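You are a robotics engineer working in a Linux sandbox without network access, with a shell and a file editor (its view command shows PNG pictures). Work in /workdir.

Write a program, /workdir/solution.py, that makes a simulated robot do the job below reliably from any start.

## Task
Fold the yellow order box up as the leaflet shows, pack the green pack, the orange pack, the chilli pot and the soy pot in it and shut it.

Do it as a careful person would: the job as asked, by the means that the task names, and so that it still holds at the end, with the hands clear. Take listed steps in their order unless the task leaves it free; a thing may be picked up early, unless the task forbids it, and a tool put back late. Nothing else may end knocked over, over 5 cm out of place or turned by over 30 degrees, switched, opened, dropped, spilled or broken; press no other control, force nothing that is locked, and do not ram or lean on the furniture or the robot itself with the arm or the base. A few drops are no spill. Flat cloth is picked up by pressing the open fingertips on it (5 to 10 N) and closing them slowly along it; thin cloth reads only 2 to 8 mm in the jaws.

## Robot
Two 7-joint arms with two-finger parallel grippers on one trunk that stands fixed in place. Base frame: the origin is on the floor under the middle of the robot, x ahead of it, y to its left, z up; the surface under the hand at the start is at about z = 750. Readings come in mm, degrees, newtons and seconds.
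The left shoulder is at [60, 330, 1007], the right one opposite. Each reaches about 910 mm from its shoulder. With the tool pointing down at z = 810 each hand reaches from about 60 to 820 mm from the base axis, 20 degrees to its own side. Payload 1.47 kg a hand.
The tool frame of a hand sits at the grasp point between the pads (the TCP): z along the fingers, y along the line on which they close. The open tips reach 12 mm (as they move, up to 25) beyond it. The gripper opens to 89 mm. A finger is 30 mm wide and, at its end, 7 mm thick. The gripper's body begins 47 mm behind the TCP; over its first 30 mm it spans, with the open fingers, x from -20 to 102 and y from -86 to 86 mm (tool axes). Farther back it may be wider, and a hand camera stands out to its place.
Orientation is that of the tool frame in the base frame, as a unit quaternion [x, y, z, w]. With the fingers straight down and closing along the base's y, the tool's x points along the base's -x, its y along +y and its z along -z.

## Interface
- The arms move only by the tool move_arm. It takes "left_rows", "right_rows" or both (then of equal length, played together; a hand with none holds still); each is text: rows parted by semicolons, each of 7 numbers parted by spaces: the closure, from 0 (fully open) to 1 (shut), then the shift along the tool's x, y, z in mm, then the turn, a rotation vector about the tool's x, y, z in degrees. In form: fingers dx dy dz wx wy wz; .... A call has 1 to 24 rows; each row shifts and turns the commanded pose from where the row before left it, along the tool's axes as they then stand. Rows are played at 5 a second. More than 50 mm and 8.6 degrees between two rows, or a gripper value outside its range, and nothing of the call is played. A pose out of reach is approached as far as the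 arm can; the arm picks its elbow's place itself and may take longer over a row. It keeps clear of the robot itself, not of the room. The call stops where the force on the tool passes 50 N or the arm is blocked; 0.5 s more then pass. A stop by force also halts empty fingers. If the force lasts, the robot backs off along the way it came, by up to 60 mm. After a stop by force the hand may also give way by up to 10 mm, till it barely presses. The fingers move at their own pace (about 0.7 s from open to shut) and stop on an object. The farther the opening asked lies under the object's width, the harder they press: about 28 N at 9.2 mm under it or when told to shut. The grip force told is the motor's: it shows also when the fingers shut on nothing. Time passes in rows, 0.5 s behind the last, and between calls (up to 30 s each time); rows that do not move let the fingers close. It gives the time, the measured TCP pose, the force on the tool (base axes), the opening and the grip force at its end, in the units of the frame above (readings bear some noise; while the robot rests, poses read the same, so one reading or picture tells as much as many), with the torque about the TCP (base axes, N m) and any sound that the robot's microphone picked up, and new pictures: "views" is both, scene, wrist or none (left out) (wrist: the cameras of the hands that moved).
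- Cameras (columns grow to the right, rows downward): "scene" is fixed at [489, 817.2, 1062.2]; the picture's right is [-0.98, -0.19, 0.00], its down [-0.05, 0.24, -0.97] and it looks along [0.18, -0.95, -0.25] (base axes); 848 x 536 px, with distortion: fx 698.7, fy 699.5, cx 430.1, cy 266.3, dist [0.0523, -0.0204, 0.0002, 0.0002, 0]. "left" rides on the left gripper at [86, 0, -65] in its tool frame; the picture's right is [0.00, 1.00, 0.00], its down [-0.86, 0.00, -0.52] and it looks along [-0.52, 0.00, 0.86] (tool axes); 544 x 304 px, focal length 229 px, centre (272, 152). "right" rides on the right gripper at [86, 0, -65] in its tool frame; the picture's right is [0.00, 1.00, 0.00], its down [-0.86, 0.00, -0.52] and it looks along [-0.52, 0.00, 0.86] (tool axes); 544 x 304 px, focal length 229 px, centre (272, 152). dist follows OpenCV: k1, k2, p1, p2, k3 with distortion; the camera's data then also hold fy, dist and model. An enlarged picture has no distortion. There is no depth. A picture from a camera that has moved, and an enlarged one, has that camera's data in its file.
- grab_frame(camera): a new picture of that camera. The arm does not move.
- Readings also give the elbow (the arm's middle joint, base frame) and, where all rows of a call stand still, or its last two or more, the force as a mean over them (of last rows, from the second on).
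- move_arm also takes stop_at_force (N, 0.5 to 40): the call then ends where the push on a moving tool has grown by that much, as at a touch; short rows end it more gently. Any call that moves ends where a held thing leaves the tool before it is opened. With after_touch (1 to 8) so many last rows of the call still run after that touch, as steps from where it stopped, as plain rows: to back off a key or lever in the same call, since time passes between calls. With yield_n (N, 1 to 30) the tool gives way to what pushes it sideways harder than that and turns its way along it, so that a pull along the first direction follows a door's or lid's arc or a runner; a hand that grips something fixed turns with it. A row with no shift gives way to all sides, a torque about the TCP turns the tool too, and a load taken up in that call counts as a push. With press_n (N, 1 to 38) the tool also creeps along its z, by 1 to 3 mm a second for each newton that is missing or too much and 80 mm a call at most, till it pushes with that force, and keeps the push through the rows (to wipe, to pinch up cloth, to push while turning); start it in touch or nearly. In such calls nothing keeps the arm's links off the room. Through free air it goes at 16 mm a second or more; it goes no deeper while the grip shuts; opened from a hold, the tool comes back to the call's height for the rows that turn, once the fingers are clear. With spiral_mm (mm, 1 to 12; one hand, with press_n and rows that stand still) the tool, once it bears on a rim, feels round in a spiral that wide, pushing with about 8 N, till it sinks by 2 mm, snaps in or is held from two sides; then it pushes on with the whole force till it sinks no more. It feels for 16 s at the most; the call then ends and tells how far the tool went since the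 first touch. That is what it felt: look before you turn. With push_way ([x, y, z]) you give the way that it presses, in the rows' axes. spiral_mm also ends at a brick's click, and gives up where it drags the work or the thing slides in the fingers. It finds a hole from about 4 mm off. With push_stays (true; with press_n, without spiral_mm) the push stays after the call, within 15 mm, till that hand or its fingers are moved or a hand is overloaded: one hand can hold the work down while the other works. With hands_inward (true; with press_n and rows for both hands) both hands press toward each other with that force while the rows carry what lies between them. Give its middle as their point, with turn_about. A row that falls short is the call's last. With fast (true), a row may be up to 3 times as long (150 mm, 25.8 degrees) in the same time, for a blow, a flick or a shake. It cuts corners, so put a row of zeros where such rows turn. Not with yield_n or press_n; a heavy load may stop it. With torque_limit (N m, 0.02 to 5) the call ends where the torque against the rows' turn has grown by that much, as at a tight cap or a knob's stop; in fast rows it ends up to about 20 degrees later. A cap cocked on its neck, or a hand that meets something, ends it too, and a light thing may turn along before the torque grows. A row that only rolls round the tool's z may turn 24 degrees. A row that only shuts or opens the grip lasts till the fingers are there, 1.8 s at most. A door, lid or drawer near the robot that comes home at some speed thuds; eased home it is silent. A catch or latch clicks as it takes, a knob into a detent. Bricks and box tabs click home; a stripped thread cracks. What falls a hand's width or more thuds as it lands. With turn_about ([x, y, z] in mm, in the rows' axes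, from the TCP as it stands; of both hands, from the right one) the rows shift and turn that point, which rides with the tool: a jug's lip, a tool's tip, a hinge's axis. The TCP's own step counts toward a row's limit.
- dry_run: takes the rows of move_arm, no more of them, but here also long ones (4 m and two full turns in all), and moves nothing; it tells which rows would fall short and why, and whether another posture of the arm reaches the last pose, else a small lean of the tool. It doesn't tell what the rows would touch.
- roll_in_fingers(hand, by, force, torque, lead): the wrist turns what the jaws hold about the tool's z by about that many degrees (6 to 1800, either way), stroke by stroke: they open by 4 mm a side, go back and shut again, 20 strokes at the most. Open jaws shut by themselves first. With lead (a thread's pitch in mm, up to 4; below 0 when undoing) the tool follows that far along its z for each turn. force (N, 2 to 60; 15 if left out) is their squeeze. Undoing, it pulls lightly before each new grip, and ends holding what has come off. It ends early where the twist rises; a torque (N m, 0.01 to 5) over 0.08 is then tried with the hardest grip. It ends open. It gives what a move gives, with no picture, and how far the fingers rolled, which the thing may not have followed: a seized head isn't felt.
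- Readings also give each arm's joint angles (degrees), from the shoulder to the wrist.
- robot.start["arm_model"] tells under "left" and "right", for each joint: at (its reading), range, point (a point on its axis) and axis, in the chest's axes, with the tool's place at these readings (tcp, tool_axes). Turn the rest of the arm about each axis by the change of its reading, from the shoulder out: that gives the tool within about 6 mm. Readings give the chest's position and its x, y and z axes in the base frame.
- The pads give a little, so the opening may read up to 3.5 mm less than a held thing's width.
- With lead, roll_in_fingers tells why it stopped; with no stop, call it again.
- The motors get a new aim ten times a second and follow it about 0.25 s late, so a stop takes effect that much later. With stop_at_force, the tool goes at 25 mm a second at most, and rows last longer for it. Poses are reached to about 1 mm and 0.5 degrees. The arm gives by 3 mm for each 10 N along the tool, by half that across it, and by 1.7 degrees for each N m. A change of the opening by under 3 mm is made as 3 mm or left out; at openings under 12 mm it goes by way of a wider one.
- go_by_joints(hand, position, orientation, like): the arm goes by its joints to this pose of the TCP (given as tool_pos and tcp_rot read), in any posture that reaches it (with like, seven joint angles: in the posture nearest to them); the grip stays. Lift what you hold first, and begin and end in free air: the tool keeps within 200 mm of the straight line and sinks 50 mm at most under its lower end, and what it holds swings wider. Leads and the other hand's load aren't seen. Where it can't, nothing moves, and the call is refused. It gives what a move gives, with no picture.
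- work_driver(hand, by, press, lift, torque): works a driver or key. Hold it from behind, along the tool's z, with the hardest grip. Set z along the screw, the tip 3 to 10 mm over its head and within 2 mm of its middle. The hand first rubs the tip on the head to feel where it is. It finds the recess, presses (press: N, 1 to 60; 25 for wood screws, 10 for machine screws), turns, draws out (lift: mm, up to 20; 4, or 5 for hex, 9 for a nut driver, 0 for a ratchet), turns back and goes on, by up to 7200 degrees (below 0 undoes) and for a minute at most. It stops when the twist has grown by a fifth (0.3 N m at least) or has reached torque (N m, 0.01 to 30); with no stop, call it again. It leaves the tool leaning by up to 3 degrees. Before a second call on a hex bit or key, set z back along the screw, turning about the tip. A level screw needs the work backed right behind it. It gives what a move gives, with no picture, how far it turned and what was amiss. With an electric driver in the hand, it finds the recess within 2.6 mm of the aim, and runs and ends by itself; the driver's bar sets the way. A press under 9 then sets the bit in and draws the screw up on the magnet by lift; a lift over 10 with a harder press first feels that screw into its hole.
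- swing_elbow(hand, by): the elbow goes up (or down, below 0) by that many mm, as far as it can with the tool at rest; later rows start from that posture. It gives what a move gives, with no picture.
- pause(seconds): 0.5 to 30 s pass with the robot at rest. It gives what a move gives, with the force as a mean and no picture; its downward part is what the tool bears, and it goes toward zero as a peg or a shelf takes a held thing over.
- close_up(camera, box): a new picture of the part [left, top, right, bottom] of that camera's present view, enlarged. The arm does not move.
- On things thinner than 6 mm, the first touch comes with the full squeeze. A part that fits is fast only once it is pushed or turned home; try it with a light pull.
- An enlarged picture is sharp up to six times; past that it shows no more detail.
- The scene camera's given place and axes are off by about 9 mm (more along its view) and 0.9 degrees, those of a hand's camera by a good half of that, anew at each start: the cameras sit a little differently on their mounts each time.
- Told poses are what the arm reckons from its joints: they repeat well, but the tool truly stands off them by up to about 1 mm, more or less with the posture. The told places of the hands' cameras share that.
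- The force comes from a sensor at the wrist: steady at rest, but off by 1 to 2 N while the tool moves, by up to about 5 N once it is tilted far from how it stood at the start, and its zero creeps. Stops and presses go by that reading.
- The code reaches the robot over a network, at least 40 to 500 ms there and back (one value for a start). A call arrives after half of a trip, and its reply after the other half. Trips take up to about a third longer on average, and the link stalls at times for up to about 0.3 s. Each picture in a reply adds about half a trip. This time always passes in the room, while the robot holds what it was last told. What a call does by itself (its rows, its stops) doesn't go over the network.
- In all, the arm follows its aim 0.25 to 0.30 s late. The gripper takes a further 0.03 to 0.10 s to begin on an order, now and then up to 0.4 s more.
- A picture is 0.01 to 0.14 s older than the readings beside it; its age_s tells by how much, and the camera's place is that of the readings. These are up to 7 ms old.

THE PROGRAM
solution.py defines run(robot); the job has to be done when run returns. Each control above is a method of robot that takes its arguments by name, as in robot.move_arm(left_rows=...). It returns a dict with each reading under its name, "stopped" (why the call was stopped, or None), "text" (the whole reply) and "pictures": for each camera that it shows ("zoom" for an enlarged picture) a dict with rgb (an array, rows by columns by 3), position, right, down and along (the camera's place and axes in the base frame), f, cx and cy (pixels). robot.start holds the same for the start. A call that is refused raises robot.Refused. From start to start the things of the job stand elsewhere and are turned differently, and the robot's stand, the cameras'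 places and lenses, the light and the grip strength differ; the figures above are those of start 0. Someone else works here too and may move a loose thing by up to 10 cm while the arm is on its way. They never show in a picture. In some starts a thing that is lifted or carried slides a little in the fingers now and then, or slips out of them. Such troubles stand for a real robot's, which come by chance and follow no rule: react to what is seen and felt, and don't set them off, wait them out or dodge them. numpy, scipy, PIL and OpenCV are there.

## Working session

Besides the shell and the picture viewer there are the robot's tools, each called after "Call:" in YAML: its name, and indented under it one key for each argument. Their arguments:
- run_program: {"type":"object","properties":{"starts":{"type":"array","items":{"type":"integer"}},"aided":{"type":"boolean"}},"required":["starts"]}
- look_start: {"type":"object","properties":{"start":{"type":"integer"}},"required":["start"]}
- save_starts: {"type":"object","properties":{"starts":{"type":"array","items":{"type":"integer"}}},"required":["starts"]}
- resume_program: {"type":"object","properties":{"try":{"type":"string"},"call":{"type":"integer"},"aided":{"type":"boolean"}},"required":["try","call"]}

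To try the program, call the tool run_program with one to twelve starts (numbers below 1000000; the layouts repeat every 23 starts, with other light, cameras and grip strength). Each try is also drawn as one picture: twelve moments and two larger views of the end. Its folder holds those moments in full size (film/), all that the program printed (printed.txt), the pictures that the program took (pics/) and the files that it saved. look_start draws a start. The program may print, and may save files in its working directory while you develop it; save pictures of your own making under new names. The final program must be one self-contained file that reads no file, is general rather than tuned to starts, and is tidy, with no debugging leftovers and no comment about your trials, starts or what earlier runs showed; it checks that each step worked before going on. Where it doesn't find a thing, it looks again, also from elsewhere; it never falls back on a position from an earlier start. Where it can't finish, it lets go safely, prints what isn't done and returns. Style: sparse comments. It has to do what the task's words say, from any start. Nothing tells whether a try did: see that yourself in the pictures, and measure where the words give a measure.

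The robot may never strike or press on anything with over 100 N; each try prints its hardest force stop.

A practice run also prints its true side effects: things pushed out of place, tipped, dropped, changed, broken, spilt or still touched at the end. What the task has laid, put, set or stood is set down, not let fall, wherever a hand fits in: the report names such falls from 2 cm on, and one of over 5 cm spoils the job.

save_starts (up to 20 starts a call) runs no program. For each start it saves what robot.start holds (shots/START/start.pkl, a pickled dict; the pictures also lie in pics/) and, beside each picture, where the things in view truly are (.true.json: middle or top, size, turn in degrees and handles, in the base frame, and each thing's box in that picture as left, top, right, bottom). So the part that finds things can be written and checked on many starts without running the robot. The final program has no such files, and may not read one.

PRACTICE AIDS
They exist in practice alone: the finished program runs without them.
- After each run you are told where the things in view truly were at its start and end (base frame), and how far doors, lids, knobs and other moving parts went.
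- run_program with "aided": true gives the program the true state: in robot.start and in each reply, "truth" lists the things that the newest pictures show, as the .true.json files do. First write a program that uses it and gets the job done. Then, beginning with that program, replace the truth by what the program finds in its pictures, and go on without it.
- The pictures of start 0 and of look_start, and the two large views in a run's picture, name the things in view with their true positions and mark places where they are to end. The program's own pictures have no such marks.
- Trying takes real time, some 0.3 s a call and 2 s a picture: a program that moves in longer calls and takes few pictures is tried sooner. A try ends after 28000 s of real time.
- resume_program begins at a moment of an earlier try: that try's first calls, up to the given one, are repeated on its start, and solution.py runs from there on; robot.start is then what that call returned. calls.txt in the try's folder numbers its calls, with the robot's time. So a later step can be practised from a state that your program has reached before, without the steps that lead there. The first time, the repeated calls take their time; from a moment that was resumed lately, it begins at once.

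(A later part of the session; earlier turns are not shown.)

View /workdir/tmp/v060a.png

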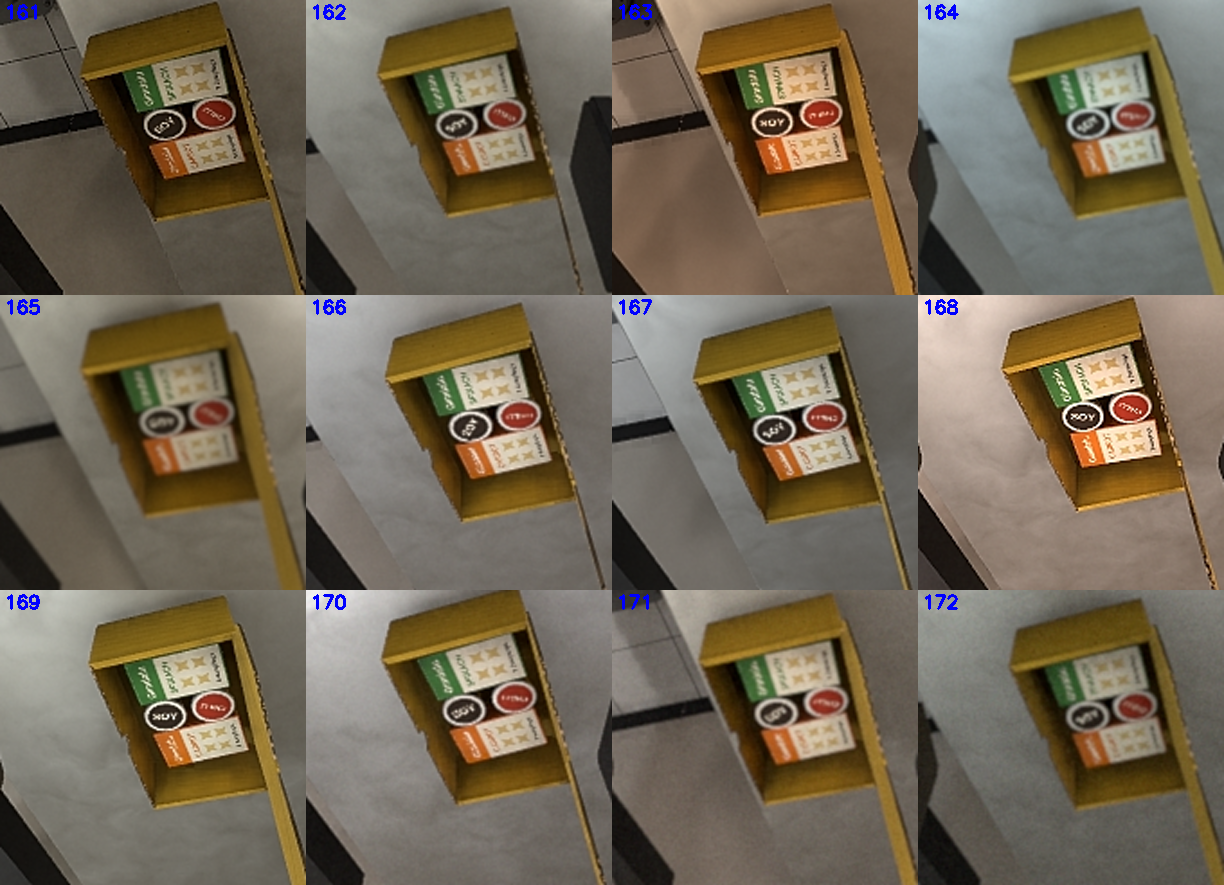

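View /workdir/tmp/v060b.png

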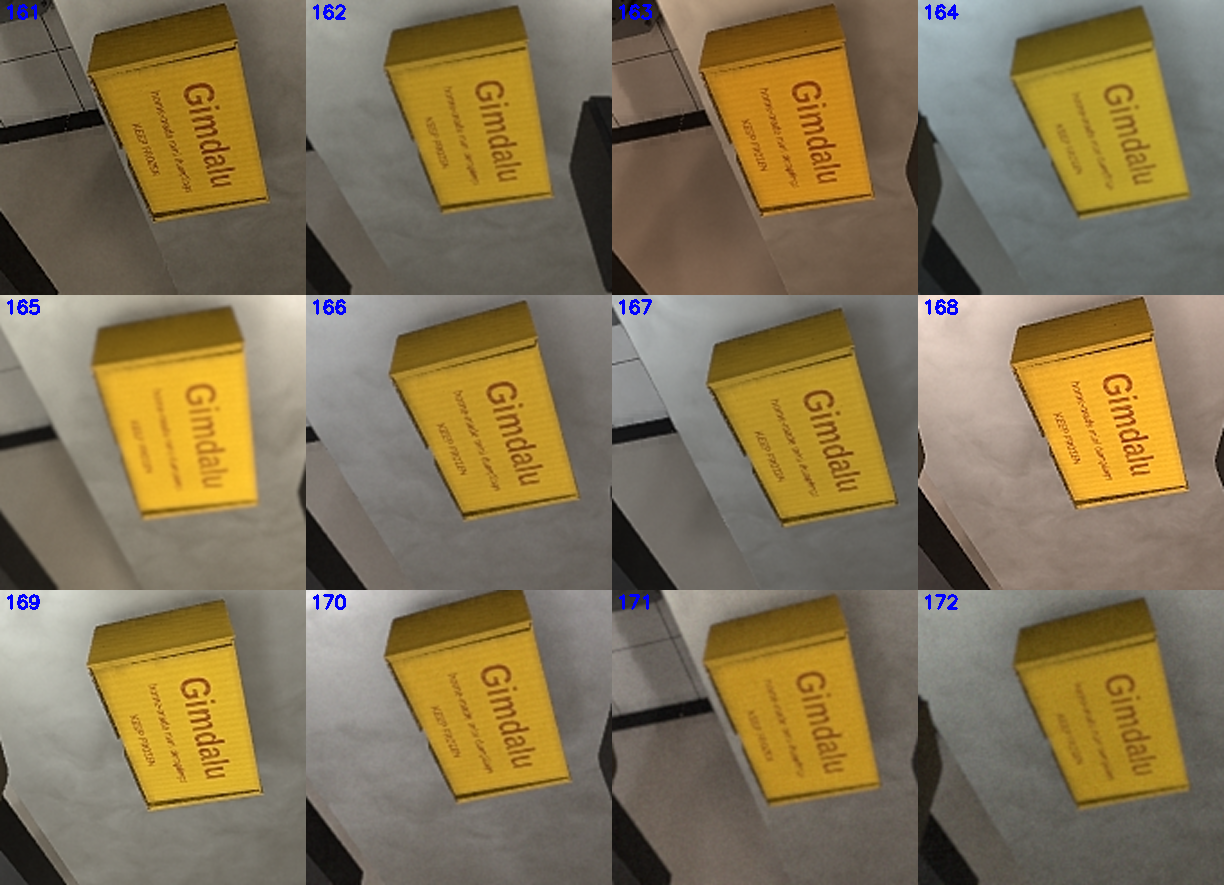

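Call:
run_program:
  starts: [173,174,175,176,177,178,179,180,181,182,183]

```text
start 173: the program ran to its end; ended at 1295 s after 447 calls; force stops 0; side effects: none; picture: runs/061_start173/film.png
truly, at the start (base frame, mm): yellow order box middle [563.0, -90.0, 751.0], turned -109.0 degrees; green pack middle [574.0, 252.0, 764.0], turned -99.0 degrees; yellow order box inside top [567.0, -92.0, 752.0], turned -109.0 degrees; orange pack middle [604.0, -354.0, 764.0], turned -105.0 degrees; chilli pot middle [716.0, 268.0, 764.0], turned -53.0 degrees; soy pot middle [704.0, -352.0, 764.0], turned -103.0 degrees; yellow order box left front ear middle [522.0, 53.0, 751.0], turned to -0.0 degrees (shut 90.0, open 0.0); yellow order box right front ear middle [443.0, -177.0, 751.0], turned to -0.0 degrees (shut 90.0, open 0.0); yellow order box right wall top middle [512.0, -239.0, 751.0], turned to 0.0 degrees (shut 90.0, open 0.0); yellow order box right inner wall middle [502.0, -268.0, 751.0], turned to 0.0 degrees (shut 90.0, open 0.0); yellow order box left inner wall middle [625.0, 87.0, 751.0], turned to 0.0 degrees (shut 90.0, open 0.0); yellow order box right outer wall middle [522.0, -210.0, 751.0], turned to -0.0 degrees (shut 90.0, open 0.0); yellow order box left wall top middle [615.0, 59.0, 751.0], turned to 0.0 degrees (shut 90.0, open 0.0); yellow order box left outer wall middle [605.0, 30.0, 751.0], turned to -0.0 degrees (shut 90.0, open 0.0); yellow order box front wall middle [481.0, -62.0, 751.0], turned to 0.0 degrees (shut 90.0, open 0.0); yellow order box right back ear middle [604.0, -233.0, 751.0], turned to 0.0 degrees (shut 90.0, open 0.0)
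truly, at the end (base frame, mm): yellow order box left wall top middle [543.0, 78.0, 808.0], turned to 95.4 degrees (shut 90.0, open 0.0); yellow order box right wall top middle [528.0, -114.0, 808.0], turned to 86.8 degrees (shut 90.0, open 0.0); yellow order box left outer wall middle [543.0, 81.0, 780.0], turned to 89.6 degrees (shut 90.0, open 0.0); yellow order box left lid wing middle [541.0, 67.0, 785.0], turned to 103.2 degrees (shut 90.0, open 0.0); yellow order box left inner wall middle [543.0, 75.0, 780.0], turned to 83.9 degrees (shut 90.0, open 0.0); yellow order box right outer wall middle [528.0, -116.0, 780.0], turned to 89.5 degrees (shut 90.0, open 0.0); yellow order box right lid wing middle [528.0, -103.0, 785.0], turned to 102.8 degrees (shut 90.0, open 0.0); yellow order box right inner wall middle [529.0, -111.0, 780.0], turned to 92.5 degrees (shut 90.0, open 0.0); yellow order box lid middle [536.0, -18.0, 806.0], turned to 90.9 degrees (shut 90.0, open 0.0); yellow order box back wall middle [594.0, -22.0, 780.0], turned to 91.2 degrees (shut 90.0, open 0.0); yellow order box front wall middle [477.0, -13.0, 779.0], turned to 89.3 degrees (shut 90.0, open 0.0); yellow order box tuck flap middle [479.0, -13.0, 778.0], turned to 88.7 degrees (shut 90.0, open 0.0)
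truly, parts that move: yellow order box left front ear turns from 90 (shut) to 0 (open) degrees: -0 at the start, -0.1 to 159.2 on the way, 89.5 at the end; yellow order box right front ear turns from 90 (shut) to 0 (open) degrees: -0 at the start, -0.1 to 159.1 on the way, 89.5 at the end; yellow order box right wall top turns from 90 (shut) to 0 (open) degrees: 0 at the start, -0.2 to 88 on the way, 86.8 at the end; yellow order box right inner wall turns from 90 (shut) to 0 (open) degrees: 0 at the start, -0.1 to 98.1 on the way, 92.5 at the end; yellow order box left inner wall turns from 90 (shut) to 0 (open) degrees: 0 at the start, 0 to 103.9 on the way, 83.9 at the end; yellow order box right outer wall turns from 90 (shut) to 0 (open) degrees: -0 at the start, -0 to 90.4 on the way, 89.5 at the end; yellow order box left wall top turns from 90 (shut) to 0 (open) degrees: 0 at the start, 0 to 103.3 on the way, 95.4 at the end; yellow order box left outer wall turns from 90 (shut) to 0 (open) degrees: -0 at the start, -0 to 90.4 on the way, 89.6 at the end
The orange pack slipped out of the fingers.
The orange pack slipped out of the fingers.
The box is folded, packed and shut.

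start 174: the program ran to its end; ended at 1071 s after 390 calls; force stops 0; side effects: none; picture: runs/061_start174/film.png
truly, at the start (base frame, mm): yellow order box middle [567.0, 32.0, 751.0], turned -98.0 degrees; green pack middle [517.0, 317.0, 764.0], turned -77.0 degrees; yellow order box inside top [571.0, 32.0, 752.0], turned -98.0 degrees; orange pack middle [537.0, -335.0, 764.0], turned -116.0 degrees; chilli pot middle [674.0, 298.0, 764.0], turned -80.0 degrees; soy pot middle [646.0, -359.0, 764.0], turned -61.0 degrees; yellow order box left front ear middle [501.0, 165.0, 751.0], turned to -0.0 degrees (shut 90.0, open 0.0); yellow order box right front ear middle [465.0, -75.0, 751.0], turned to -0.0 degrees (shut 90.0, open 0.0); yellow order box right inner wall middle [539.0, -154.0, 751.0], turned to 0.0 degrees (shut 90.0, open 0.0); yellow order box right wall top middle [544.0, -124.0, 751.0], turned to 0.0 degrees (shut 90.0, open 0.0); yellow order box right outer wall middle [548.0, -93.0, 751.0], turned to -0.0 degrees (shut 90.0, open 0.0); yellow order box front wall middle [481.0, 45.0, 751.0], turned to 0.0 degrees (shut 90.0, open 0.0); yellow order box left outer wall middle [586.0, 158.0, 751.0], turned to -0.0 degrees (shut 90.0, open 0.0); yellow order box left wall top middle [590.0, 189.0, 751.0], turned to 0.0 degrees (shut 90.0, open 0.0); yellow order box left inner wall middle [595.0, 219.0, 751.0], turned to 0.0 degrees (shut 90.0, open 0.0); yellow order box right back ear middle [634.0, -101.0, 751.0], turned to 0.0 degrees (shut 90.0, open 0.0)
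truly, at the end (base frame, mm): yellow order box left wall top middle [487.0, 78.0, 808.0], turned to 92.2 degrees (shut 90.0, open 0.0); yellow order box right wall top middle [489.0, -115.0, 808.0], turned to 86.2 degrees (shut 90.0, open 0.0); yellow order box left outer wall middle [486.0, 80.0, 780.0], turned to 89.6 degrees (shut 90.0, open 0.0); yellow order box left lid wing middle [486.0, 67.0, 785.0], turned to 103.2 degrees (shut 90.0, open 0.0); yellow order box right outer wall middle [489.0, -117.0, 780.0], turned to 89.5 degrees (shut 90.0, open 0.0); yellow order box right lid wing middle [487.0, -106.0, 785.0], turned to 95.6 degrees (shut 90.0, open 0.0); yellow order box left inner wall middle [487.0, 75.0, 780.0], turned to 87.9 degrees (shut 90.0, open 0.0); yellow order box right inner wall middle [489.0, -112.0, 780.0], turned to 93.0 degrees (shut 90.0, open 0.0); yellow order box lid middle [488.0, -18.0, 806.0], turned to 91.1 degrees (shut 90.0, open 0.0); yellow order box back wall middle [546.0, -18.0, 780.0], turned to 90.9 degrees (shut 90.0, open 0.0); yellow order box front wall middle [429.0, -19.0, 779.0], turned to 89.3 degrees (shut 90.0, open 0.0)
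truly, parts that move: yellow order box left front ear turns from 90 (shut) to 0 (open) degrees: -0 at the start, -0 to 158.6 on the way, 89.5 at the end; yellow order box right front ear turns from 90 (shut) to 0 (open) degrees: -0 at the start, -0.1 to 159.1 on the way, 89.5 at the end; yellow order box right inner wall turns from 90 (shut) to 0 (open) degrees: 0 at the start, -0.5 to 118.1 on the way, 93 at the end; yellow order box right wall top turns from 90 (shut) to 0 (open) degrees: 0 at the start, -0.5 to 87.8 on the way, 86.2 at the end; yellow order box right outer wall turns from 90 (shut) to 0 (open) degrees: -0 at the start, -0 to 90.4 on the way, 89.5 at the end; yellow order box front wall turns from 90 (shut) to 0 (open) degrees: 0 at the start, 0 to 135.7 on the way, 89.3 at the end; yellow order box left outer wall turns from 90 (shut) to 0 (open) degrees: -0 at the start, -0 to 90.4 on the way, 89.6 at the end; yellow order box left wall top turns from 90 (shut) to 0 (open) degrees: 0 at the start, 0 to 103.6 on the way, 92.2 at the end
The box is folded, packed and shut.

start 175: the program ran to its end; ended at 1025 s after 380 calls; force stops 0; side effects: none; picture: runs/061_start175/film.png
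truly, at the start (base frame, mm): yellow order box middle [558.0, 54.0, 751.0], turned -106.0 degrees; green pack middle [603.0, 325.0, 764.0], turned -109.0 degrees; yellow order box inside top [562.0, 53.0, 752.0], turned -106.0 degrees; orange pack middle [571.0, -281.0, 764.0], turned -127.0 degrees; chilli pot middle [705.0, 361.0, 764.0], turned -100.0 degrees; soy pot middle [708.0, -264.0, 764.0], turned -94.0 degrees; yellow order box right inner wall middle [507.0, -127.0, 751.0], turned to 0.0 degrees (shut 90.0, open 0.0); yellow order box right wall top middle [516.0, -98.0, 751.0], turned to 0.0 degrees (shut 90.0, open 0.0); yellow order box right front ear middle [443.0, -41.0, 751.0], turned to -0.0 degrees (shut 90.0, open 0.0); yellow order box right outer wall middle [524.0, -69.0, 751.0], turned to -0.0 degrees (shut 90.0, open 0.0); yellow order box left front ear middle [508.0, 194.0, 751.0], turned to -0.0 degrees (shut 90.0, open 0.0); yellow order box right back ear middle [608.0, -86.0, 751.0], turned to 0.0 degrees (shut 90.0, open 0.0); yellow order box front wall middle [474.0, 77.0, 751.0], turned to 0.0 degrees (shut 90.0, open 0.0); yellow order box left outer wall middle [592.0, 176.0, 751.0], turned to -0.0 degrees (shut 90.0, open 0.0); yellow order box left wall top middle [600.0, 206.0, 751.0], turned to 0.0 degrees (shut 90.0, open 0.0); yellow order box left inner wall middle [608.0, 235.0, 751.0], turned to 0.0 degrees (shut 90.0, open 0.0)
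truly, at the end (base frame, mm): yellow order box left wall top middle [547.0, 128.0, 808.0], turned to 95.2 degrees (shut 90.0, open 0.0); yellow order box right wall top middle [535.0, -64.0, 808.0], turned to 86.3 degrees (shut 90.0, open 0.0); yellow order box left outer wall middle [547.0, 130.0, 780.0], turned to 89.6 degrees (shut 90.0, open 0.0); yellow order box right outer wall middle [535.0, -66.0, 780.0], turned to 89.5 degrees (shut 90.0, open 0.0); yellow order box right lid wing middle [535.0, -56.0, 785.0], turned to 94.3 degrees (shut 90.0, open 0.0); yellow order box left lid wing middle [545.0, 117.0, 785.0], turned to 103.2 degrees (shut 90.0, open 0.0); yellow order box left inner wall middle [547.0, 125.0, 780.0], turned to 84.2 degrees (shut 90.0, open 0.0); yellow order box right inner wall middle [536.0, -61.0, 780.0], turned to 92.9 degrees (shut 90.0, open 0.0); yellow order box lid middle [541.0, 32.0, 806.0], turned to 90.9 degrees (shut 90.0, open 0.0); yellow order box back wall middle [599.0, 28.0, 780.0], turned to 91.2 degrees (shut 90.0, open 0.0); yellow order box front wall middle [482.0, 35.0, 779.0], turned to 89.2 degrees (shut 90.0, open 0.0)
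truly, parts that move: yellow order box right inner wall turns from 90 (shut) to 0 (open) degrees: 0 at the start, -0.2 to 119.2 on the way, 92.9 at the end; yellow order box right wall top turns from 90 (shut) to 0 (open) degrees: 0 at the start, -0.3 to 88.6 on the way, 86.3 at the end; yellow order box right front ear turns from 90 (shut) to 0 (open) degrees: -0 at the start, -0 to 157.4 on the way, 89.5 at the end; yellow order box right outer wall turns from 90 (shut) to 0 (open) degrees: -0 at the start, -0 to 90.5 on the way, 89.5 at the end; yellow order box left front ear turns from 90 (shut) to 0 (open) degrees: -0 at the start, -0 to 158.4 on the way, 89.5 at the end; yellow order box right back ear turns from 90 (shut) to 0 (open) degrees: 0 at the start, -52.2 to 148.2 on the way, 89.5 at the end; yellow order box front wall turns from 90 (shut) to 0 (open) degrees: 0 at the start, 0 to 134.1 on the way, 89.2 at the end; yellow order box left outer wall turns from 90 (shut) to 0 (open) degrees: -0 at the start, -0 to 90.4 on the way, 89.6 at the end
The box is folded, packed and shut.

start 176: the program ran to its end; ended at 1057 s after 409 calls; force stops 0; side effects: none; picture: runs/061_start176/film.png
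truly, at the start (base frame, mm): yellow order box middle [462.0, -15.0, 751.0], turned -93.0 degrees; green pack middle [469.0, 332.0, 764.0], turned -81.0 degrees; yellow order box inside top [466.0, -15.0, 752.0], turned -93.0 degrees; orange pack middle [470.0, -276.0, 764.0], turned -63.0 degrees; chilli pot middle [644.0, 312.0, 764.0], turned -120.0 degrees; soy pot middle [597.0, -294.0, 764.0], turned -87.0 degrees; yellow order box right inner wall middle [451.0, -203.0, 751.0], turned to 0.0 degrees (shut 90.0, open 0.0); yellow order box right wall top middle [453.0, -172.0, 751.0], turned to 0.0 degrees (shut 90.0, open 0.0); yellow order box right outer wall middle [454.0, -142.0, 751.0], turned to -0.0 degrees (shut 90.0, open 0.0); yellow order box right back ear middle [540.0, -142.0, 751.0], turned to 0.0 degrees (shut 90.0, open 0.0); yellow order box left inner wall middle [473.0, 173.0, 751.0], turned to 0.0 degrees (shut 90.0, open 0.0); yellow order box left wall top middle [472.0, 143.0, 751.0], turned to 0.0 degrees (shut 90.0, open 0.0); yellow order box left outer wall middle [470.0, 112.0, 751.0], turned to -0.0 degrees (shut 90.0, open 0.0); yellow order box right front ear middle [369.0, -131.0, 751.0], turned to -0.0 degrees (shut 90.0, open 0.0); yellow order box right lid wing middle [630.0, -137.0, 751.0], turned to 0.0 degrees (shut 90.0, open 0.0); yellow order box left front ear middle [384.0, 112.0, 751.0], turned to -0.0 degrees (shut 90.0, open 0.0)
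truly, at the end (base frame, mm): yellow order box left wall top middle [478.0, 121.0, 808.0], turned to 94.5 degrees (shut 90.0, open 0.0); yellow order box right wall top middle [476.0, -72.0, 808.0], turned to 87.1 degrees (shut 90.0, open 0.0); yellow order box left outer wall middle [478.0, 123.0, 780.0], turned to 89.6 degrees (shut 90.0, open 0.0); yellow order box right outer wall middle [476.0, -74.0, 780.0], turned to 89.5 degrees (shut 90.0, open 0.0); yellow order box right lid wing middle [475.0, -64.0, 785.0], turned to 94.2 degrees (shut 90.0, open 0.0); yellow order box left lid wing middle [477.0, 110.0, 785.0], turned to 103.2 degrees (shut 90.0, open 0.0); yellow order box left inner wall middle [478.0, 118.0, 780.0], turned to 84.7 degrees (shut 90.0, open 0.0); yellow order box right inner wall middle [476.0, -69.0, 780.0], turned to 92.1 degrees (shut 90.0, open 0.0); yellow order box lid middle [477.0, 24.0, 806.0], turned to 91.0 degrees (shut 90.0, open 0.0); yellow order box back wall middle [535.0, 24.0, 780.0], turned to 91.0 degrees (shut 90.0, open 0.0); yellow order box front wall middle [418.0, 25.0, 779.0], turned to 89.3 degrees (shut 90.0, open 0.0); yellow order box tuck flap middle [420.0, 25.0, 778.0], turned to 88.6 degrees (shut 90.0, open 0.0)
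truly, parts that move: yellow order box right inner wall turns from 90 (shut) to 0 (open) degrees: 0 at the start, -0.2 to 124.1 on the way, 92.1 at the end; yellow order box right wall top turns from 90 (shut) to 0 (open) degrees: 0 at the start, -0.3 to 89.1 on the way, 87.1 at the end; yellow order box right outer wall turns from 90 (shut) to 0 (open) degrees: -0 at the start, -0 to 90.5 on the way, 89.5 at the end; yellow order box right back ear turns from 90 (shut) to 0 (open) degrees: 0 at the start, -47.2 to 146.1 on the way, 89.5 at the end; yellow order box left inner wall turns from 90 (shut) to 0 (open) degrees: 0 at the start, 0 to 103.5 on the way, 84.7 at the end; yellow order box left wall top turns from 90 (shut) to 0 (open) degrees: 0 at the start, 0 to 103.5 on the way, 94.5 at the end; yellow order box left outer wall turns from 90 (shut) to 0 (open) degrees: -0 at the start, -0 to 90.4 on the way, 89.6 at the end; yellow order box right front ear turns from 90 (shut) to 0 (open) degrees: -0 at the start, -0 to 155.5 on the way, 89.5 at the end
The box is folded, packed and shut.

start 177: the program ran to its end; ended at 1076 s after 400 calls; force stops 0; side effects: none; picture: runs/061_start177/film.png
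truly, at the start (base frame, mm): yellow order box middle [590.0, -24.0, 751.0], turned -124.0 degrees; green pack middle [600.0, 264.0, 764.0], turned -64.0 degrees; yellow order box inside top [594.0, -27.0, 752.0], turned -124.0 degrees; orange pack middle [607.0, -394.0, 764.0], turned -101.0 degrees; chilli pot middle [692.0, 256.0, 764.0], turned -91.0 degrees; soy pot middle [705.0, -406.0, 764.0], turned -98.0 degrees; yellow order box front wall middle [519.0, 24.0, 751.0], turned to 0.0 degrees (shut 90.0, open 0.0); yellow order box left front ear middle [588.0, 124.0, 751.0], turned to -0.0 degrees (shut 90.0, open 0.0); yellow order box right front ear middle [451.0, -77.0, 751.0], turned to -0.0 degrees (shut 90.0, open 0.0); yellow order box left outer wall middle [662.0, 81.0, 751.0], turned to -0.0 degrees (shut 90.0, open 0.0); yellow order box left wall top middle [679.0, 106.0, 751.0], turned to 0.0 degrees (shut 90.0, open 0.0); yellow order box right inner wall middle [485.0, -180.0, 751.0], turned to 0.0 degrees (shut 90.0, open 0.0); yellow order box left inner wall middle [696.0, 131.0, 751.0], turned to 0.0 degrees (shut 90.0, open 0.0); yellow order box right wall top middle [502.0, -155.0, 751.0], turned to 0.0 degrees (shut 90.0, open 0.0); yellow order box right outer wall middle [519.0, -130.0, 751.0], turned to -0.0 degrees (shut 90.0, open 0.0); yellow order box back wall middle [663.0, -73.0, 751.0], turned to -0.0 degrees (shut 90.0, open 0.0)
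truly, at the end (base frame, mm): yellow order box left wall top middle [538.0, 78.0, 808.0], turned to 89.9 degrees (shut 90.0, open 0.0); yellow order box right wall top middle [531.0, -115.0, 808.0], turned to 86.3 degrees (shut 90.0, open 0.0); yellow order box left outer wall middle [538.0, 80.0, 780.0], turned to 89.5 degrees (shut 90.0, open 0.0); yellow order box right outer wall middle [531.0, -117.0, 780.0], turned to 89.5 degrees (shut 90.0, open 0.0); yellow order box left lid wing middle [537.0, 67.0, 785.0], turned to 103.2 degrees (shut 90.0, open 0.0); yellow order box left inner wall middle [538.0, 75.0, 780.0], turned to 89.7 degrees (shut 90.0, open 0.0); yellow order box right lid wing middle [531.0, -104.0, 785.0], turned to 101.1 degrees (shut 90.0, open 0.0); yellow order box right inner wall middle [532.0, -112.0, 780.0], turned to 92.9 degrees (shut 90.0, open 0.0); yellow order box lid middle [535.0, -18.0, 806.0], turned to 91.0 degrees (shut 90.0, open 0.0); yellow order box back wall middle [593.0, -20.0, 780.0], turned to 91.1 degrees (shut 90.0, open 0.0); yellow order box front wall middle [476.0, -16.0, 779.0], turned to 89.3 degrees (shut 90.0, open 0.0); yellow order box tuck flap middle [478.0, -16.0, 778.0], turned to 88.6 degrees (shut 90.0, open 0.0)
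truly, parts that move: yellow order box front wall turns from 90 (shut) to 0 (open) degrees: 0 at the start, 0 to 135.8 on the way, 89.3 at the end; yellow order box left front ear turns from 90 (shut) to 0 (open) degrees: -0 at the start, -0.1 to 158.9 on the way, 89.5 at the end; yellow order box right front ear turns from 90 (shut) to 0 (open) degrees: -0 at the start, -0.1 to 159.1 on the way, 89.5 at the end; yellow order box left outer wall turns from 90 (shut) to 0 (open) degrees: -0 at the start, -0 to 90.4 on the way, 89.5 at the end; yellow order box left wall top turns from 90 (shut) to 0 (open) degrees: 0 at the start, 0 to 103.2 on the way, 89.9 at the end; yellow order box right inner wall turns from 90 (shut) to 0 (open) degrees: 0 at the start, -0.2 to 113.3 on the way, 92.9 at the end; yellow order box left inner wall turns from 90 (shut) to 0 (open) degrees: 0 at the start, 0 to 90.4 on the way, 89.7 at the end; yellow order box right wall top turns from 90 (shut) to 0 (open) degrees: 0 at the start, -0.4 to 88.1 on the way, 86.3 at the end
The box is folded, packed and shut.

start 178: the program ran to its end; ended at 1425 s after 523 calls; force stops 0; side effects: none; picture: runs/061_start178/film.png
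truly, at the start (base frame, mm): yellow order box middle [446.0, -88.0, 751.0], turned -54.0 degrees; green pack middle [423.0, 210.0, 764.0], turned -98.0 degrees; yellow order box inside top [449.0, -86.0, 752.0], turned -54.0 degrees; orange pack middle [433.0, -429.0, 764.0], turned -97.0 degrees; chilli pot middle [581.0, 218.0, 764.0], turned -96.0 degrees; soy pot middle [584.0, -457.0, 764.0], turned -80.0 degrees; yellow order box right front ear middle [448.0, -237.0, 751.0], turned to -0.0 degrees (shut 90.0, open 0.0); yellow order box right inner wall middle [556.0, -241.0, 751.0], turned to 0.0 degrees (shut 90.0, open 0.0); yellow order box right wall top middle [538.0, -216.0, 751.0], turned to 0.0 degrees (shut 90.0, open 0.0); yellow order box right outer wall middle [520.0, -191.0, 751.0], turned to -0.0 degrees (shut 90.0, open 0.0); yellow order box left inner wall middle [336.0, 64.0, 751.0], turned to 0.0 degrees (shut 90.0, open 0.0); yellow order box left wall top middle [353.0, 40.0, 751.0], turned to 0.0 degrees (shut 90.0, open 0.0); yellow order box left back ear middle [444.0, 61.0, 751.0], turned to 0.0 degrees (shut 90.0, open 0.0); yellow order box left outer wall middle [371.0, 15.0, 751.0], turned to -0.0 degrees (shut 90.0, open 0.0); yellow order box right back ear middle [586.0, -137.0, 751.0], turned to 0.0 degrees (shut 90.0, open 0.0); yellow order box front wall middle [375.0, -139.0, 751.0], turned to 0.0 degrees (shut 90.0, open 0.0)
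truly, at the end (base frame, mm): yellow order box right wall top middle [490.0, -115.0, 808.0], turned to 86.8 degrees (shut 90.0, open 0.0); yellow order box left wall top middle [482.0, 78.0, 808.0], turned to 95.4 degrees (shut 90.0, open 0.0); yellow order box right outer wall middle [490.0, -117.0, 780.0], turned to 89.5 degrees (shut 90.0, open 0.0); yellow order box left outer wall middle [482.0, 80.0, 780.0], turned to 89.6 degrees (shut 90.0, open 0.0); yellow order box right lid wing middle [489.0, -104.0, 785.0], turned to 101.4 degrees (shut 90.0, open 0.0); yellow order box right inner wall middle [490.0, -112.0, 780.0], turned to 92.4 degrees (shut 90.0, open 0.0); yellow order box left lid wing middle [481.0, 67.0, 785.0], turned to 103.2 degrees (shut 90.0, open 0.0); yellow order box left inner wall middle [482.0, 75.0, 780.0], turned to 84.0 degrees (shut 90.0, open 0.0); yellow order box lid middle [486.0, -18.0, 806.0], turned to 91.1 degrees (shut 90.0, open 0.0); yellow order box back wall middle [544.0, -16.0, 780.0], turned to 90.9 degrees (shut 90.0, open 0.0); yellow order box front wall middle [427.0, -21.0, 779.0], turned to 89.3 degrees (shut 90.0, open 0.0); box leaflet middle [870.0, -91.0, 883.0], turned -83.0 degrees
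truly, parts that move: yellow order box right front ear turns from 90 (shut) to 0 (open) degrees: -0 at the start, -1 to 157.9 on the way, 89.5 at the end; yellow order box right inner wall turns from 90 (shut) to 0 (open) degrees: 0 at the start, -0.1 to 109.2 on the way, 92.4 at the end; yellow order box right wall top turns from 90 (shut) to 0 (open) degrees: 0 at the start, -0.3 to 88.7 on the way, 86.8 at the end; yellow order box right outer wall turns from 90 (shut) to 0 (open) degrees: -0 at the start, -0.1 to 90.4 on the way, 89.5 at the end; yellow order box left inner wall turns from 90 (shut) to 0 (open) degrees: 0 at the start, 0 to 102.5 on the way, 84 at the end; yellow order box left wall top turns from 90 (shut) to 0 (open) degrees: 0 at the start, 0 to 103 on the way, 95.4 at the end; yellow order box left back ear turns from 90 (shut) to 0 (open) degrees: 0 at the start, -56.5 to 150 on the way, 89.5 at the end; yellow order box left outer wall turns from 90 (shut) to 0 (open) degrees: -0 at the start, -0 to 90.4 on the way, 89.6 at the end
The green pack slipped out of the fingers.
The orange pack slipped out of the fingers.
The soy pot slipped out of the fingers.
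The soy pot slipped out of the fingers.
The box is folded, packed and shut.

start 179: the program ran to its end; ended at 1173 s after 416 calls; force stops 0; side effects: none; picture: runs/061_start179/film.png
truly, at the start (base frame, mm): yellow order box middle [574.0, -153.0, 751.0], turned -88.0 degrees; green pack middle [541.0, 204.0, 764.0], turned -86.0 degrees; yellow order box inside top [578.0, -153.0, 752.0], turned -88.0 degrees; orange pack middle [528.0, -431.0, 764.0], turned -101.0 degrees; chilli pot middle [645.0, 212.0, 764.0], turned -77.0 degrees; soy pot middle [687.0, -407.0, 764.0], turned -111.0 degrees; yellow order box left inner wall middle [567.0, 35.0, 751.0], turned to 0.0 degrees (shut 90.0, open 0.0); yellow order box left front ear middle [484.0, -35.0, 751.0], turned to -0.0 degrees (shut 90.0, open 0.0); yellow order box left wall top middle [568.0, 5.0, 751.0], turned to 0.0 degrees (shut 90.0, open 0.0); yellow order box left outer wall middle [569.0, -26.0, 751.0], turned to -0.0 degrees (shut 90.0, open 0.0); yellow order box left back ear middle [655.0, -28.0, 751.0], turned to 0.0 degrees (shut 90.0, open 0.0); yellow order box right front ear middle [494.0, -278.0, 751.0], turned to -0.0 degrees (shut 90.0, open 0.0); yellow order box front wall middle [488.0, -156.0, 751.0], turned to 0.0 degrees (shut 90.0, open 0.0); yellow order box right outer wall middle [580.0, -280.0, 751.0], turned to -0.0 degrees (shut 90.0, open 0.0); yellow order box right wall top middle [581.0, -310.0, 751.0], turned to 0.0 degrees (shut 90.0, open 0.0); yellow order box right inner wall middle [582.0, -341.0, 751.0], turned to 0.0 degrees (shut 90.0, open 0.0)
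truly, at the end (base frame, mm): yellow order box left wall top middle [487.0, 79.0, 808.0], turned to 94.3 degrees (shut 90.0, open 0.0); yellow order box right wall top middle [491.0, -114.0, 808.0], turned to 87.4 degrees (shut 90.0, open 0.0); yellow order box left outer wall middle [487.0, 81.0, 780.0], turned to 89.6 degrees (shut 90.0, open 0.0); yellow order box right outer wall middle [491.0, -116.0, 780.0], turned to 89.5 degrees (shut 90.0, open 0.0); yellow order box right lid wing middle [490.0, -105.0, 785.0], turned to 95.1 degrees (shut 90.0, open 0.0); yellow order box left lid wing middle [486.0, 68.0, 785.0], turned to 103.2 degrees (shut 90.0, open 0.0); yellow order box left inner wall middle [487.0, 76.0, 780.0], turned to 85.1 degrees (shut 90.0, open 0.0); yellow order box right inner wall middle [491.0, -111.0, 780.0], turned to 91.9 degrees (shut 90.0, open 0.0); yellow order box lid middle [489.0, -17.0, 806.0], turned to 90.9 degrees (shut 90.0, open 0.0); yellow order box back wall middle [547.0, -16.0, 780.0], turned to 91.2 degrees (shut 90.0, open 0.0); yellow order box front wall middle [430.0, -19.0, 779.0], turned to 89.2 degrees (shut 90.0, open 0.0)
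truly, parts that move: yellow order box left inner wall turns from 90 (shut) to 0 (open) degrees: 0 at the start, 0 to 100.8 on the way, 85.1 at the end; yellow order box left front ear turns from 90 (shut) to 0 (open) degrees: -0 at the start, -0.1 to 160 on the way, 89.5 at the end; yellow order box left wall top turns from 90 (shut) to 0 (open) degrees: 0 at the start, 0 to 103.3 on the way, 94.3 at the end; yellow order box left outer wall turns from 90 (shut) to 0 (open) degrees: -0 at the start, -0 to 90.4 on the way, 89.6 at the end; yellow order box left back ear turns from 90 (shut) to 0 (open) degrees: 0 at the start, -60.9 to 148.9 on the way, 89.5 at the end; yellow order box right front ear turns from 90 (shut) to 0 (open) degrees: -0 at the start, -0.1 to 160.6 on the way, 89.5 at the end; yellow order box front wall turns from 90 (shut) to 0 (open) degrees: 0 at the start, 0 to 136.9 on the way, 89.2 at the end; yellow order box right outer wall turns from 90 (shut) to 0 (open) degrees: -0 at the start, -0 to 90.4 on the way, 89.5 at the end
The box is folded, packed and shut.

start 180: the program ran to its end; ended at 3527 s after 1146 calls; force stops 0; side effects: none; picture: runs/061_start180/film.png
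truly, at the start (base frame, mm): yellow order box middle [620.0, -182.0, 751.0], turned -89.0 degrees; green pack middle [575.0, 209.0, 764.0], turned -76.0 degrees; yellow order box inside top [624.0, -182.0, 752.0], turned -89.0 degrees; orange pack middle [612.0, -455.0, 764.0], turned -99.0 degrees; chilli pot middle [718.0, 188.0, 764.0], turned -61.0 degrees; soy pot middle [729.0, -454.0, 764.0], turned -87.0 degrees; yellow order box right front ear middle [537.0, -306.0, 751.0], turned to -0.0 degrees (shut 90.0, open 0.0); yellow order box right inner wall middle [624.0, -370.0, 751.0], turned to 0.0 degrees (shut 90.0, open 0.0); yellow order box right wall top middle [624.0, -340.0, 751.0], turned to 0.0 degrees (shut 90.0, open 0.0); yellow order box right outer wall middle [623.0, -309.0, 751.0], turned to -0.0 degrees (shut 90.0, open 0.0); yellow order box right back ear middle [708.0, -302.0, 751.0], turned to 0.0 degrees (shut 90.0, open 0.0); yellow order box front wall middle [533.0, -184.0, 751.0], turned to 0.0 degrees (shut 90.0, open 0.0); yellow order box left front ear middle [532.0, -63.0, 751.0], turned to -0.0 degrees (shut 90.0, open 0.0); yellow order box left inner wall middle [615.0, 6.0, 751.0], turned to 0.0 degrees (shut 90.0, open 0.0); yellow order box left wall top middle [616.0, -24.0, 751.0], turned to 0.0 degrees (shut 90.0, open 0.0); yellow order box left outer wall middle [617.0, -55.0, 751.0], turned to -0.0 degrees (shut 90.0, open 0.0)
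truly, at the end (base frame, mm): yellow order box middle [548.0, -35.0, 751.0], turned -94.0 degrees; green pack middle [552.0, -74.0, 766.0], turned 82.0 degrees; yellow order box inside top [552.0, -36.0, 752.0], turned -94.0 degrees; orange pack middle [530.0, -163.0, 764.0], turned 92.0 degrees; chilli pot middle [717.0, 294.0, 764.0], turned -61.0 degrees; soy pot middle [729.0, -454.0, 764.0], turned -87.0 degrees; yellow order box right lid wing middle [601.0, -151.0, 867.0], turned to 0.5 degrees (shut 90.0, open 0.0); yellow order box left lid wing middle [616.0, 72.0, 867.0], turned to 0.0 degrees (shut 90.0, open 0.0); yellow order box tuck flap middle [612.0, -40.0, 948.0], turned to -1.3 degrees (shut 90.0, open 0.0); yellow order box left wall top middle [554.0, 61.0, 808.0], turned to 90.0 degrees (shut 90.0, open 0.0); yellow order box right wall top middle [541.0, -131.0, 808.0], turned to 86.5 degrees (shut 90.0, open 0.0); yellow order box left outer wall middle [554.0, 63.0, 780.0], turned to 89.5 degrees (shut 90.0, open 0.0); yellow order box lid middle [608.0, -39.0, 865.0], turned to -1.3 degrees (shut 90.0, open 0.0); yellow order box left inner wall middle [554.0, 58.0, 780.0], turned to 89.5 degrees (shut 90.0, open 0.0); yellow order box right outer wall middle [541.0, -134.0, 780.0], turned to 89.5 degrees (shut 90.0, open 0.0); yellow order box right back ear middle [574.0, -133.0, 778.0], turned to 89.5 degrees (shut 90.0, open 0.0)
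truly, parts that move: yellow order box right front ear turns from 90 (shut) to 0 (open) degrees: -0 at the start, -0 to 160.5 on the way, 89.5 at the end; yellow order box right inner wall turns from 90 (shut) to 0 (open) degrees: 0 at the start, -0.3 to 112.8 on the way, 92.7 at the end; yellow order box right wall top turns from 90 (shut) to 0 (open) degrees: 0 at the start, -0.3 to 88.8 on the way, 86.5 at the end; yellow order box right outer wall turns from 90 (shut) to 0 (open) degrees: -0 at the start, -0 to 90.4 on the way, 89.5 at the end; yellow order box right back ear turns from 90 (shut) to 0 (open) degrees: 0 at the start, -59.7 to 146.5 on the way, 89.5 at the end; yellow order box front wall turns from 90 (shut) to 0 (open) degrees: 0 at the start, 0 to 134.7 on the way, 89.5 at the end; yellow order box left front ear turns from 90 (shut) to 0 (open) degrees: -0 at the start, -0 to 158.3 on the way, 89.5 at the end; yellow order box left inner wall turns from 90 (shut) to 0 (open) degrees: 0 at the start, 0 to 90 on the way, 89.5 at the end
The green pack slipped out of the fingers.
The orange pack slipped out of the fingers.
Interrupted: the orange pack could not be gripped
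Interrupted: the orange pack could not be gripped
Interrupted: the orange pack could not be gripped
Interrupted: the orange pack could not be gripped
Interrupted: the orange pack could not be gripped
Interrupted: the orange pack could not be gripped
Interrupted: the orange pack could not be gripped
Interrupted: the orange pack could not be gripped
Interrupted: the orange pack could not be gripped
Stopped: the orange pack did not come to lie in its place. Not done: packing; folding the lid's flaps; shutting the lid.

start 181: the program ran to its end; ended at 1094 s after 406 calls; force stops 0; side effects: none; picture: runs/061_start181/film.png
truly, at the start (base frame, mm): yellow order box middle [457.0, -72.0, 751.0], turned -111.0 degrees; green pack middle [479.0, 317.0, 764.0], turned -115.0 degrees; yellow order box inside top [461.0, -73.0, 752.0], turned -111.0 degrees; orange pack middle [502.0, -327.0, 764.0], turned -71.0 degrees; chilli pot middle [630.0, 297.0, 764.0], turned -119.0 degrees; soy pot middle [641.0, -343.0, 764.0], turned -115.0 degrees; yellow order box right outer wall middle [412.0, -190.0, 751.0], turned to -0.0 degrees (shut 90.0, open 0.0); yellow order box right wall top middle [401.0, -219.0, 751.0], turned to 0.0 degrees (shut 90.0, open 0.0); yellow order box right inner wall middle [390.0, -247.0, 751.0], turned to 0.0 degrees (shut 90.0, open 0.0); yellow order box right back ear middle [493.0, -216.0, 751.0], turned to 0.0 degrees (shut 90.0, open 0.0); yellow order box right front ear middle [334.0, -155.0, 751.0], turned to -0.0 degrees (shut 90.0, open 0.0); yellow order box back wall middle [538.0, -103.0, 751.0], turned to -0.0 degrees (shut 90.0, open 0.0); yellow order box front wall middle [376.0, -41.0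, 751.0], turned to 0.0 degrees (shut 90.0, open 0.0); yellow order box left front ear middle [420.0, 73.0, 751.0], turned to -0.0 degrees (shut 90.0, open 0.0); yellow order box right lid wing middle [581.0, -238.0, 751.0], turned to 0.0 degrees (shut 90.0, open 0.0); yellow order box lid middle [618.0, -133.0, 751.0], turned to -0.0 degrees (shut 90.0, open 0.0)
truly, at the end (base frame, mm): yellow order box right wall top middle [482.0, -107.0, 808.0], turned to 86.4 degrees (shut 90.0, open 0.0); yellow order box left wall top middle [487.0, 85.0, 808.0], turned to 91.2 degrees (shut 90.0, open 0.0); yellow order box right outer wall middle [482.0, -110.0, 780.0], turned to 89.5 degrees (shut 90.0, open 0.0); yellow order box right lid wing middle [481.0, -97.0, 785.0], turned to 101.3 degrees (shut 90.0, open 0.0); yellow order box right inner wall middle [482.0, -104.0, 780.0], turned to 92.9 degrees (shut 90.0, open 0.0); yellow order box left outer wall middle [487.0, 87.0, 780.0], turned to 89.6 degrees (shut 90.0, open 0.0); yellow order box left lid wing middle [485.0, 74.0, 785.0], turned to 103.2 degrees (shut 90.0, open 0.0); yellow order box left inner wall middle [487.0, 83.0, 780.0], turned to 88.9 degrees (shut 90.0, open 0.0); yellow order box lid middle [485.0, -11.0, 806.0], turned to 91.0 degrees (shut 90.0, open 0.0); yellow order box back wall middle [543.0, -12.0, 780.0], turned to 91.0 degrees (shut 90.0, open 0.0); yellow order box front wall middle [426.0, -10.0, 779.0], turned to 89.3 degrees (shut 90.0, open 0.0)
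truly, parts that move: yellow order box right outer wall turns from 90 (shut) to 0 (open) degrees: -0 at the start, -0.5 to 90.4 on the way, 89.5 at the end; yellow order box right wall top turns from 90 (shut) to 0 (open) degrees: 0 at the start, -0.3 to 88.7 on the way, 86.4 at the end; yellow order box right inner wall turns from 90 (shut) to 0 (open) degrees: 0 at the start, 0 to 116.2 on the way, 92.9 at the end; yellow order box right back ear turns from 90 (shut) to 0 (open) degrees: 0 at the start, -56.8 to 148.4 on the way, 89.5 at the end; yellow order box right front ear turns from 90 (shut) to 0 (open) degrees: -0 at the start, -1.4 to 159.2 on the way, 89.5 at the end; yellow order box back wall turns from 90 (shut) to 0 (open) degrees: -0 at the start, -0 to 161.4 on the way, 91 at the end; yellow order box front wall turns from 90 (shut) to 0 (open) degrees: 0 at the start, 0 to 137.8 on the way, 89.3 at the end; yellow order box left front ear turns from 90 (shut) to 0 (open) degrees: -0 at the start, -1.4 to 158 on the way, 89.5 at the end
The box is folded, packed and shut.

start 182: the program ran to its end; ended at 1224 s after 471 calls; force stops 4, the hardest at 70 N; side effects: soy pot was let fall 2 cm into its place; picture: runs/061_start182/film.png
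truly, at the start (base frame, mm): yellow order box middle [439.0, 115.0, 751.0], turned -92.0 degrees; green pack middle [419.0, 393.0, 764.0], turned -101.0 degrees; yellow order box inside top [443.0, 115.0, 752.0], turned -92.0 degrees; orange pack middle [437.0, -202.0, 764.0], turned -70.0 degrees; chilli pot middle [557.0, 396.0, 764.0], turned -79.0 degrees; soy pot middle [549.0, -250.0, 764.0], turned -69.0 degrees; yellow order box left inner wall middle [445.0, 303.0, 751.0], turned to 0.0 degrees (shut 90.0, open 0.0); yellow order box left wall top middle [444.0, 273.0, 751.0], turned to 0.0 degrees (shut 90.0, open 0.0); yellow order box left outer wall middle [443.0, 242.0, 751.0], turned to -0.0 degrees (shut 90.0, open 0.0); yellow order box right inner wall middle [432.0, -73.0, 751.0], turned to 0.0 degrees (shut 90.0, open 0.0); yellow order box right wall top middle [433.0, -43.0, 751.0], turned to 0.0 degrees (shut 90.0, open 0.0); yellow order box left back ear middle [528.0, 234.0, 751.0], turned to 0.0 degrees (shut 90.0, open 0.0); yellow order box left front ear middle [357.0, 240.0, 751.0], turned to -0.0 degrees (shut 90.0, open 0.0); yellow order box right outer wall middle [434.0, -12.0, 751.0], turned to -0.0 degrees (shut 90.0, open 0.0); yellow order box right back ear middle [520.0, -9.0, 751.0], turned to 0.0 degrees (shut 90.0, open 0.0); yellow order box right front ear middle [349.0, -4.0, 751.0], turned to -0.0 degrees (shut 90.0, open 0.0)
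truly, at the end (base frame, mm): yellow order box left wall top middle [459.0, 211.0, 808.0], turned to 92.5 degrees (shut 90.0, open 0.0); yellow order box left lid wing middle [458.0, 200.0, 785.0], turned to 103.2 degrees (shut 90.0, open 0.0); yellow order box left outer wall middle [459.0, 214.0, 780.0], turned to 89.6 degrees (shut 90.0, open 0.0); yellow order box left inner wall middle [459.0, 209.0, 780.0], turned to 87.4 degrees (shut 90.0, open 0.0); yellow order box right wall top middle [467.0, 19.0, 808.0], turned to 85.3 degrees (shut 90.0, open 0.0); yellow order box lid middle [463.0, 115.0, 806.0], turned to 90.9 degrees (shut 90.0, open 0.0); yellow order box right outer wall middle [467.0, 17.0, 780.0], turned to 89.5 degrees (shut 90.0, open 0.0); yellow order box right lid wing middle [466.0, 27.0, 785.0], turned to 95.0 degrees (shut 90.0, open 0.0); yellow order box right inner wall middle [467.0, 22.0, 780.0], turned to 93.9 degrees (shut 90.0, open 0.0); yellow order box back wall middle [521.0, 118.0, 780.0], turned to 91.2 degrees (shut 90.0, open 0.0); yellow order box front wall middle [404.0, 113.0, 779.0], turned to 89.2 degrees (shut 90.0, open 0.0)
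truly, parts that move: yellow order box left inner wall turns from 90 (shut) to 0 (open) degrees: 0 at the start, 0 to 102.6 on the way, 87.4 at the end; yellow order box left wall top turns from 90 (shut) to 0 (open) degrees: 0 at the start, 0 to 103.5 on the way, 92.5 at the end; yellow order box left outer wall turns from 90 (shut) to 0 (open) degrees: -0 at the start, -0 to 90.4 on the way, 89.6 at the end; yellow order box right inner wall turns from 90 (shut) to 0 (open) degrees: 0 at the start, -0.1 to 116.1 on the way, 93.9 at the end; yellow order box right wall top turns from 90 (shut) to 0 (open) degrees: 0 at the start, -0.3 to 88.1 on the way, 85.3 at the end; yellow order box left back ear turns from 90 (shut) to 0 (open) degrees: 0 at the start, -57.2 to 146.7 on the way, 89.5 at the end; yellow order box left front ear turns from 90 (shut) to 0 (open) degrees: -0 at the start, -0 to 159.5 on the way, 89.5 at the end; yellow order box right outer wall turns from 90 (shut) to 0 (open) degrees: -0 at the start, -0 to 90.4 on the way, 89.5 at the end
The soy pot slipped out of the fingers.
Interrupted: the right hand was stopped: stopped in row 24 (right hand): the force on the tool passed its limit at 70 N (the readings are from after the stop); the commanded pose is now the measured one
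Interrupted: the right arm fell short by 39 mm
Interrupted: the right arm fell short by 39 mm
Interrupted: the right arm fell short by 40 mm
The box is folded, packed and shut.

start 183: the program ran to its end; ended at 1078 s after 429 calls; force stops 0; side effects: none; picture: runs/061_start183/film.png
truly, at the start (base frame, mm): yellow order box middle [463.0, -2.0, 751.0], turned -111.0 degrees; green pack middle [452.0, 323.0, 764.0], turned -84.0 degrees; yellow order box inside top [467.0, -3.0, 752.0], turned -111.0 degrees; orange pack middle [462.0, -267.0, 764.0], turned -111.0 degrees; chilli pot middle [570.0, 319.0, 764.0], turned -111.0 degrees; soy pot middle [554.0, -258.0, 764.0], turned -84.0 degrees; yellow order box right outer wall middle [419.0, -120.0, 751.0], turned to -0.0 degrees (shut 90.0, open 0.0); yellow order box right wall top middle [408.0, -149.0, 751.0], turned to 0.0 degrees (shut 90.0, open 0.0); yellow order box right back ear middle [501.0, -146.0, 751.0], turned to 0.0 degrees (shut 90.0, open 0.0); yellow order box right inner wall middle [397.0, -178.0, 751.0], turned to 0.0 degrees (shut 90.0, open 0.0); yellow order box right front ear middle [341.0, -86.0, 751.0], turned to -0.0 degrees (shut 90.0, open 0.0); yellow order box back wall middle [545.0, -32.0, 751.0], turned to -0.0 degrees (shut 90.0, open 0.0); yellow order box right lid wing middle [588.0, -167.0, 751.0], turned to 0.0 degrees (shut 90.0, open 0.0); yellow order box left inner wall middle [529.0, 175.0, 751.0], turned to 0.0 degrees (shut 90.0, open 0.0); yellow order box left front ear middle [426.0, 142.0, 751.0], turned to -0.0 degrees (shut 90.0, open 0.0); yellow order box left wall top middle [519.0, 146.0, 751.0], turned to 0.0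 degrees (shut 90.0, open 0.0)
truly, at the end (base frame, mm): yellow order box left wall top middle [492.0, 126.0, 808.0], turned to 94.6 degrees (shut 90.0, open 0.0); yellow order box right wall top middle [482.0, -67.0, 808.0], turned to 86.7 degrees (shut 90.0, open 0.0); yellow order box left outer wall middle [492.0, 128.0, 780.0], turned to 89.6 degrees (shut 90.0, open 0.0); yellow order box left lid wing middle [490.0, 115.0, 785.0], turned to 103.2 degrees (shut 90.0, open 0.0); yellow order box right outer wall middle [482.0, -69.0, 780.0], turned to 89.5 degrees (shut 90.0, open 0.0); yellow order box right lid wing middle [482.0, -58.0, 785.0], turned to 95.4 degrees (shut 90.0, open 0.0); yellow order box left inner wall middle [492.0, 123.0, 780.0], turned to 84.6 degrees (shut 90.0, open 0.0); yellow order box right inner wall middle [483.0, -64.0, 780.0], turned to 92.5 degrees (shut 90.0, open 0.0); yellow order box lid middle [487.0, 30.0, 806.0], turned to 90.9 degrees (shut 90.0, open 0.0); yellow order box back wall middle [545.0, 27.0, 780.0], turned to 91.1 degrees (shut 90.0, open 0.0); yellow order box front wall middle [429.0, 33.0, 779.0], turned to 89.3 degrees (shut 90.0, open 0.0)
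truly, parts that move: yellow order box right outer wall turns from 90 (shut) to 0 (open) degrees: -0 at the start, -0.1 to 90.4 on the way, 89.5 at the end; yellow order box right wall top turns from 90 (shut) to 0 (open) degrees: 0 at the start, -0.3 to 88.3 on the way, 86.7 at the end; yellow order box right back ear turns from 90 (shut) to 0 (open) degrees: 0 at the start, -54.6 to 150.3 on the way, 89.5 at the end; yellow order box right inner wall turns from 90 (shut) to 0 (open) degrees: 0 at the start, -0.1 to 118.2 on the way, 92.5 at the end; yellow order box right front ear turns from 90 (shut) to 0 (open) degrees: -0 at the start, -0 to 156.4 on the way, 89.5 at the end; yellow order box back wall turns from 90 (shut) to 0 (open) degrees: -0 at the start, -0 to 161.4 on the way, 91.1 at the end; yellow order box right lid wing turns from 90 (shut) to 0 (open) degrees: 0 at the start, 0 to 172 on the way, 95.4 at the end; yellow order box left inner wall turns from 90 (shut) to 0 (open) degrees: 0 at the start, 0 to 104.5 on the way, 84.6 at the end
The box is folded, packed and shut.
```

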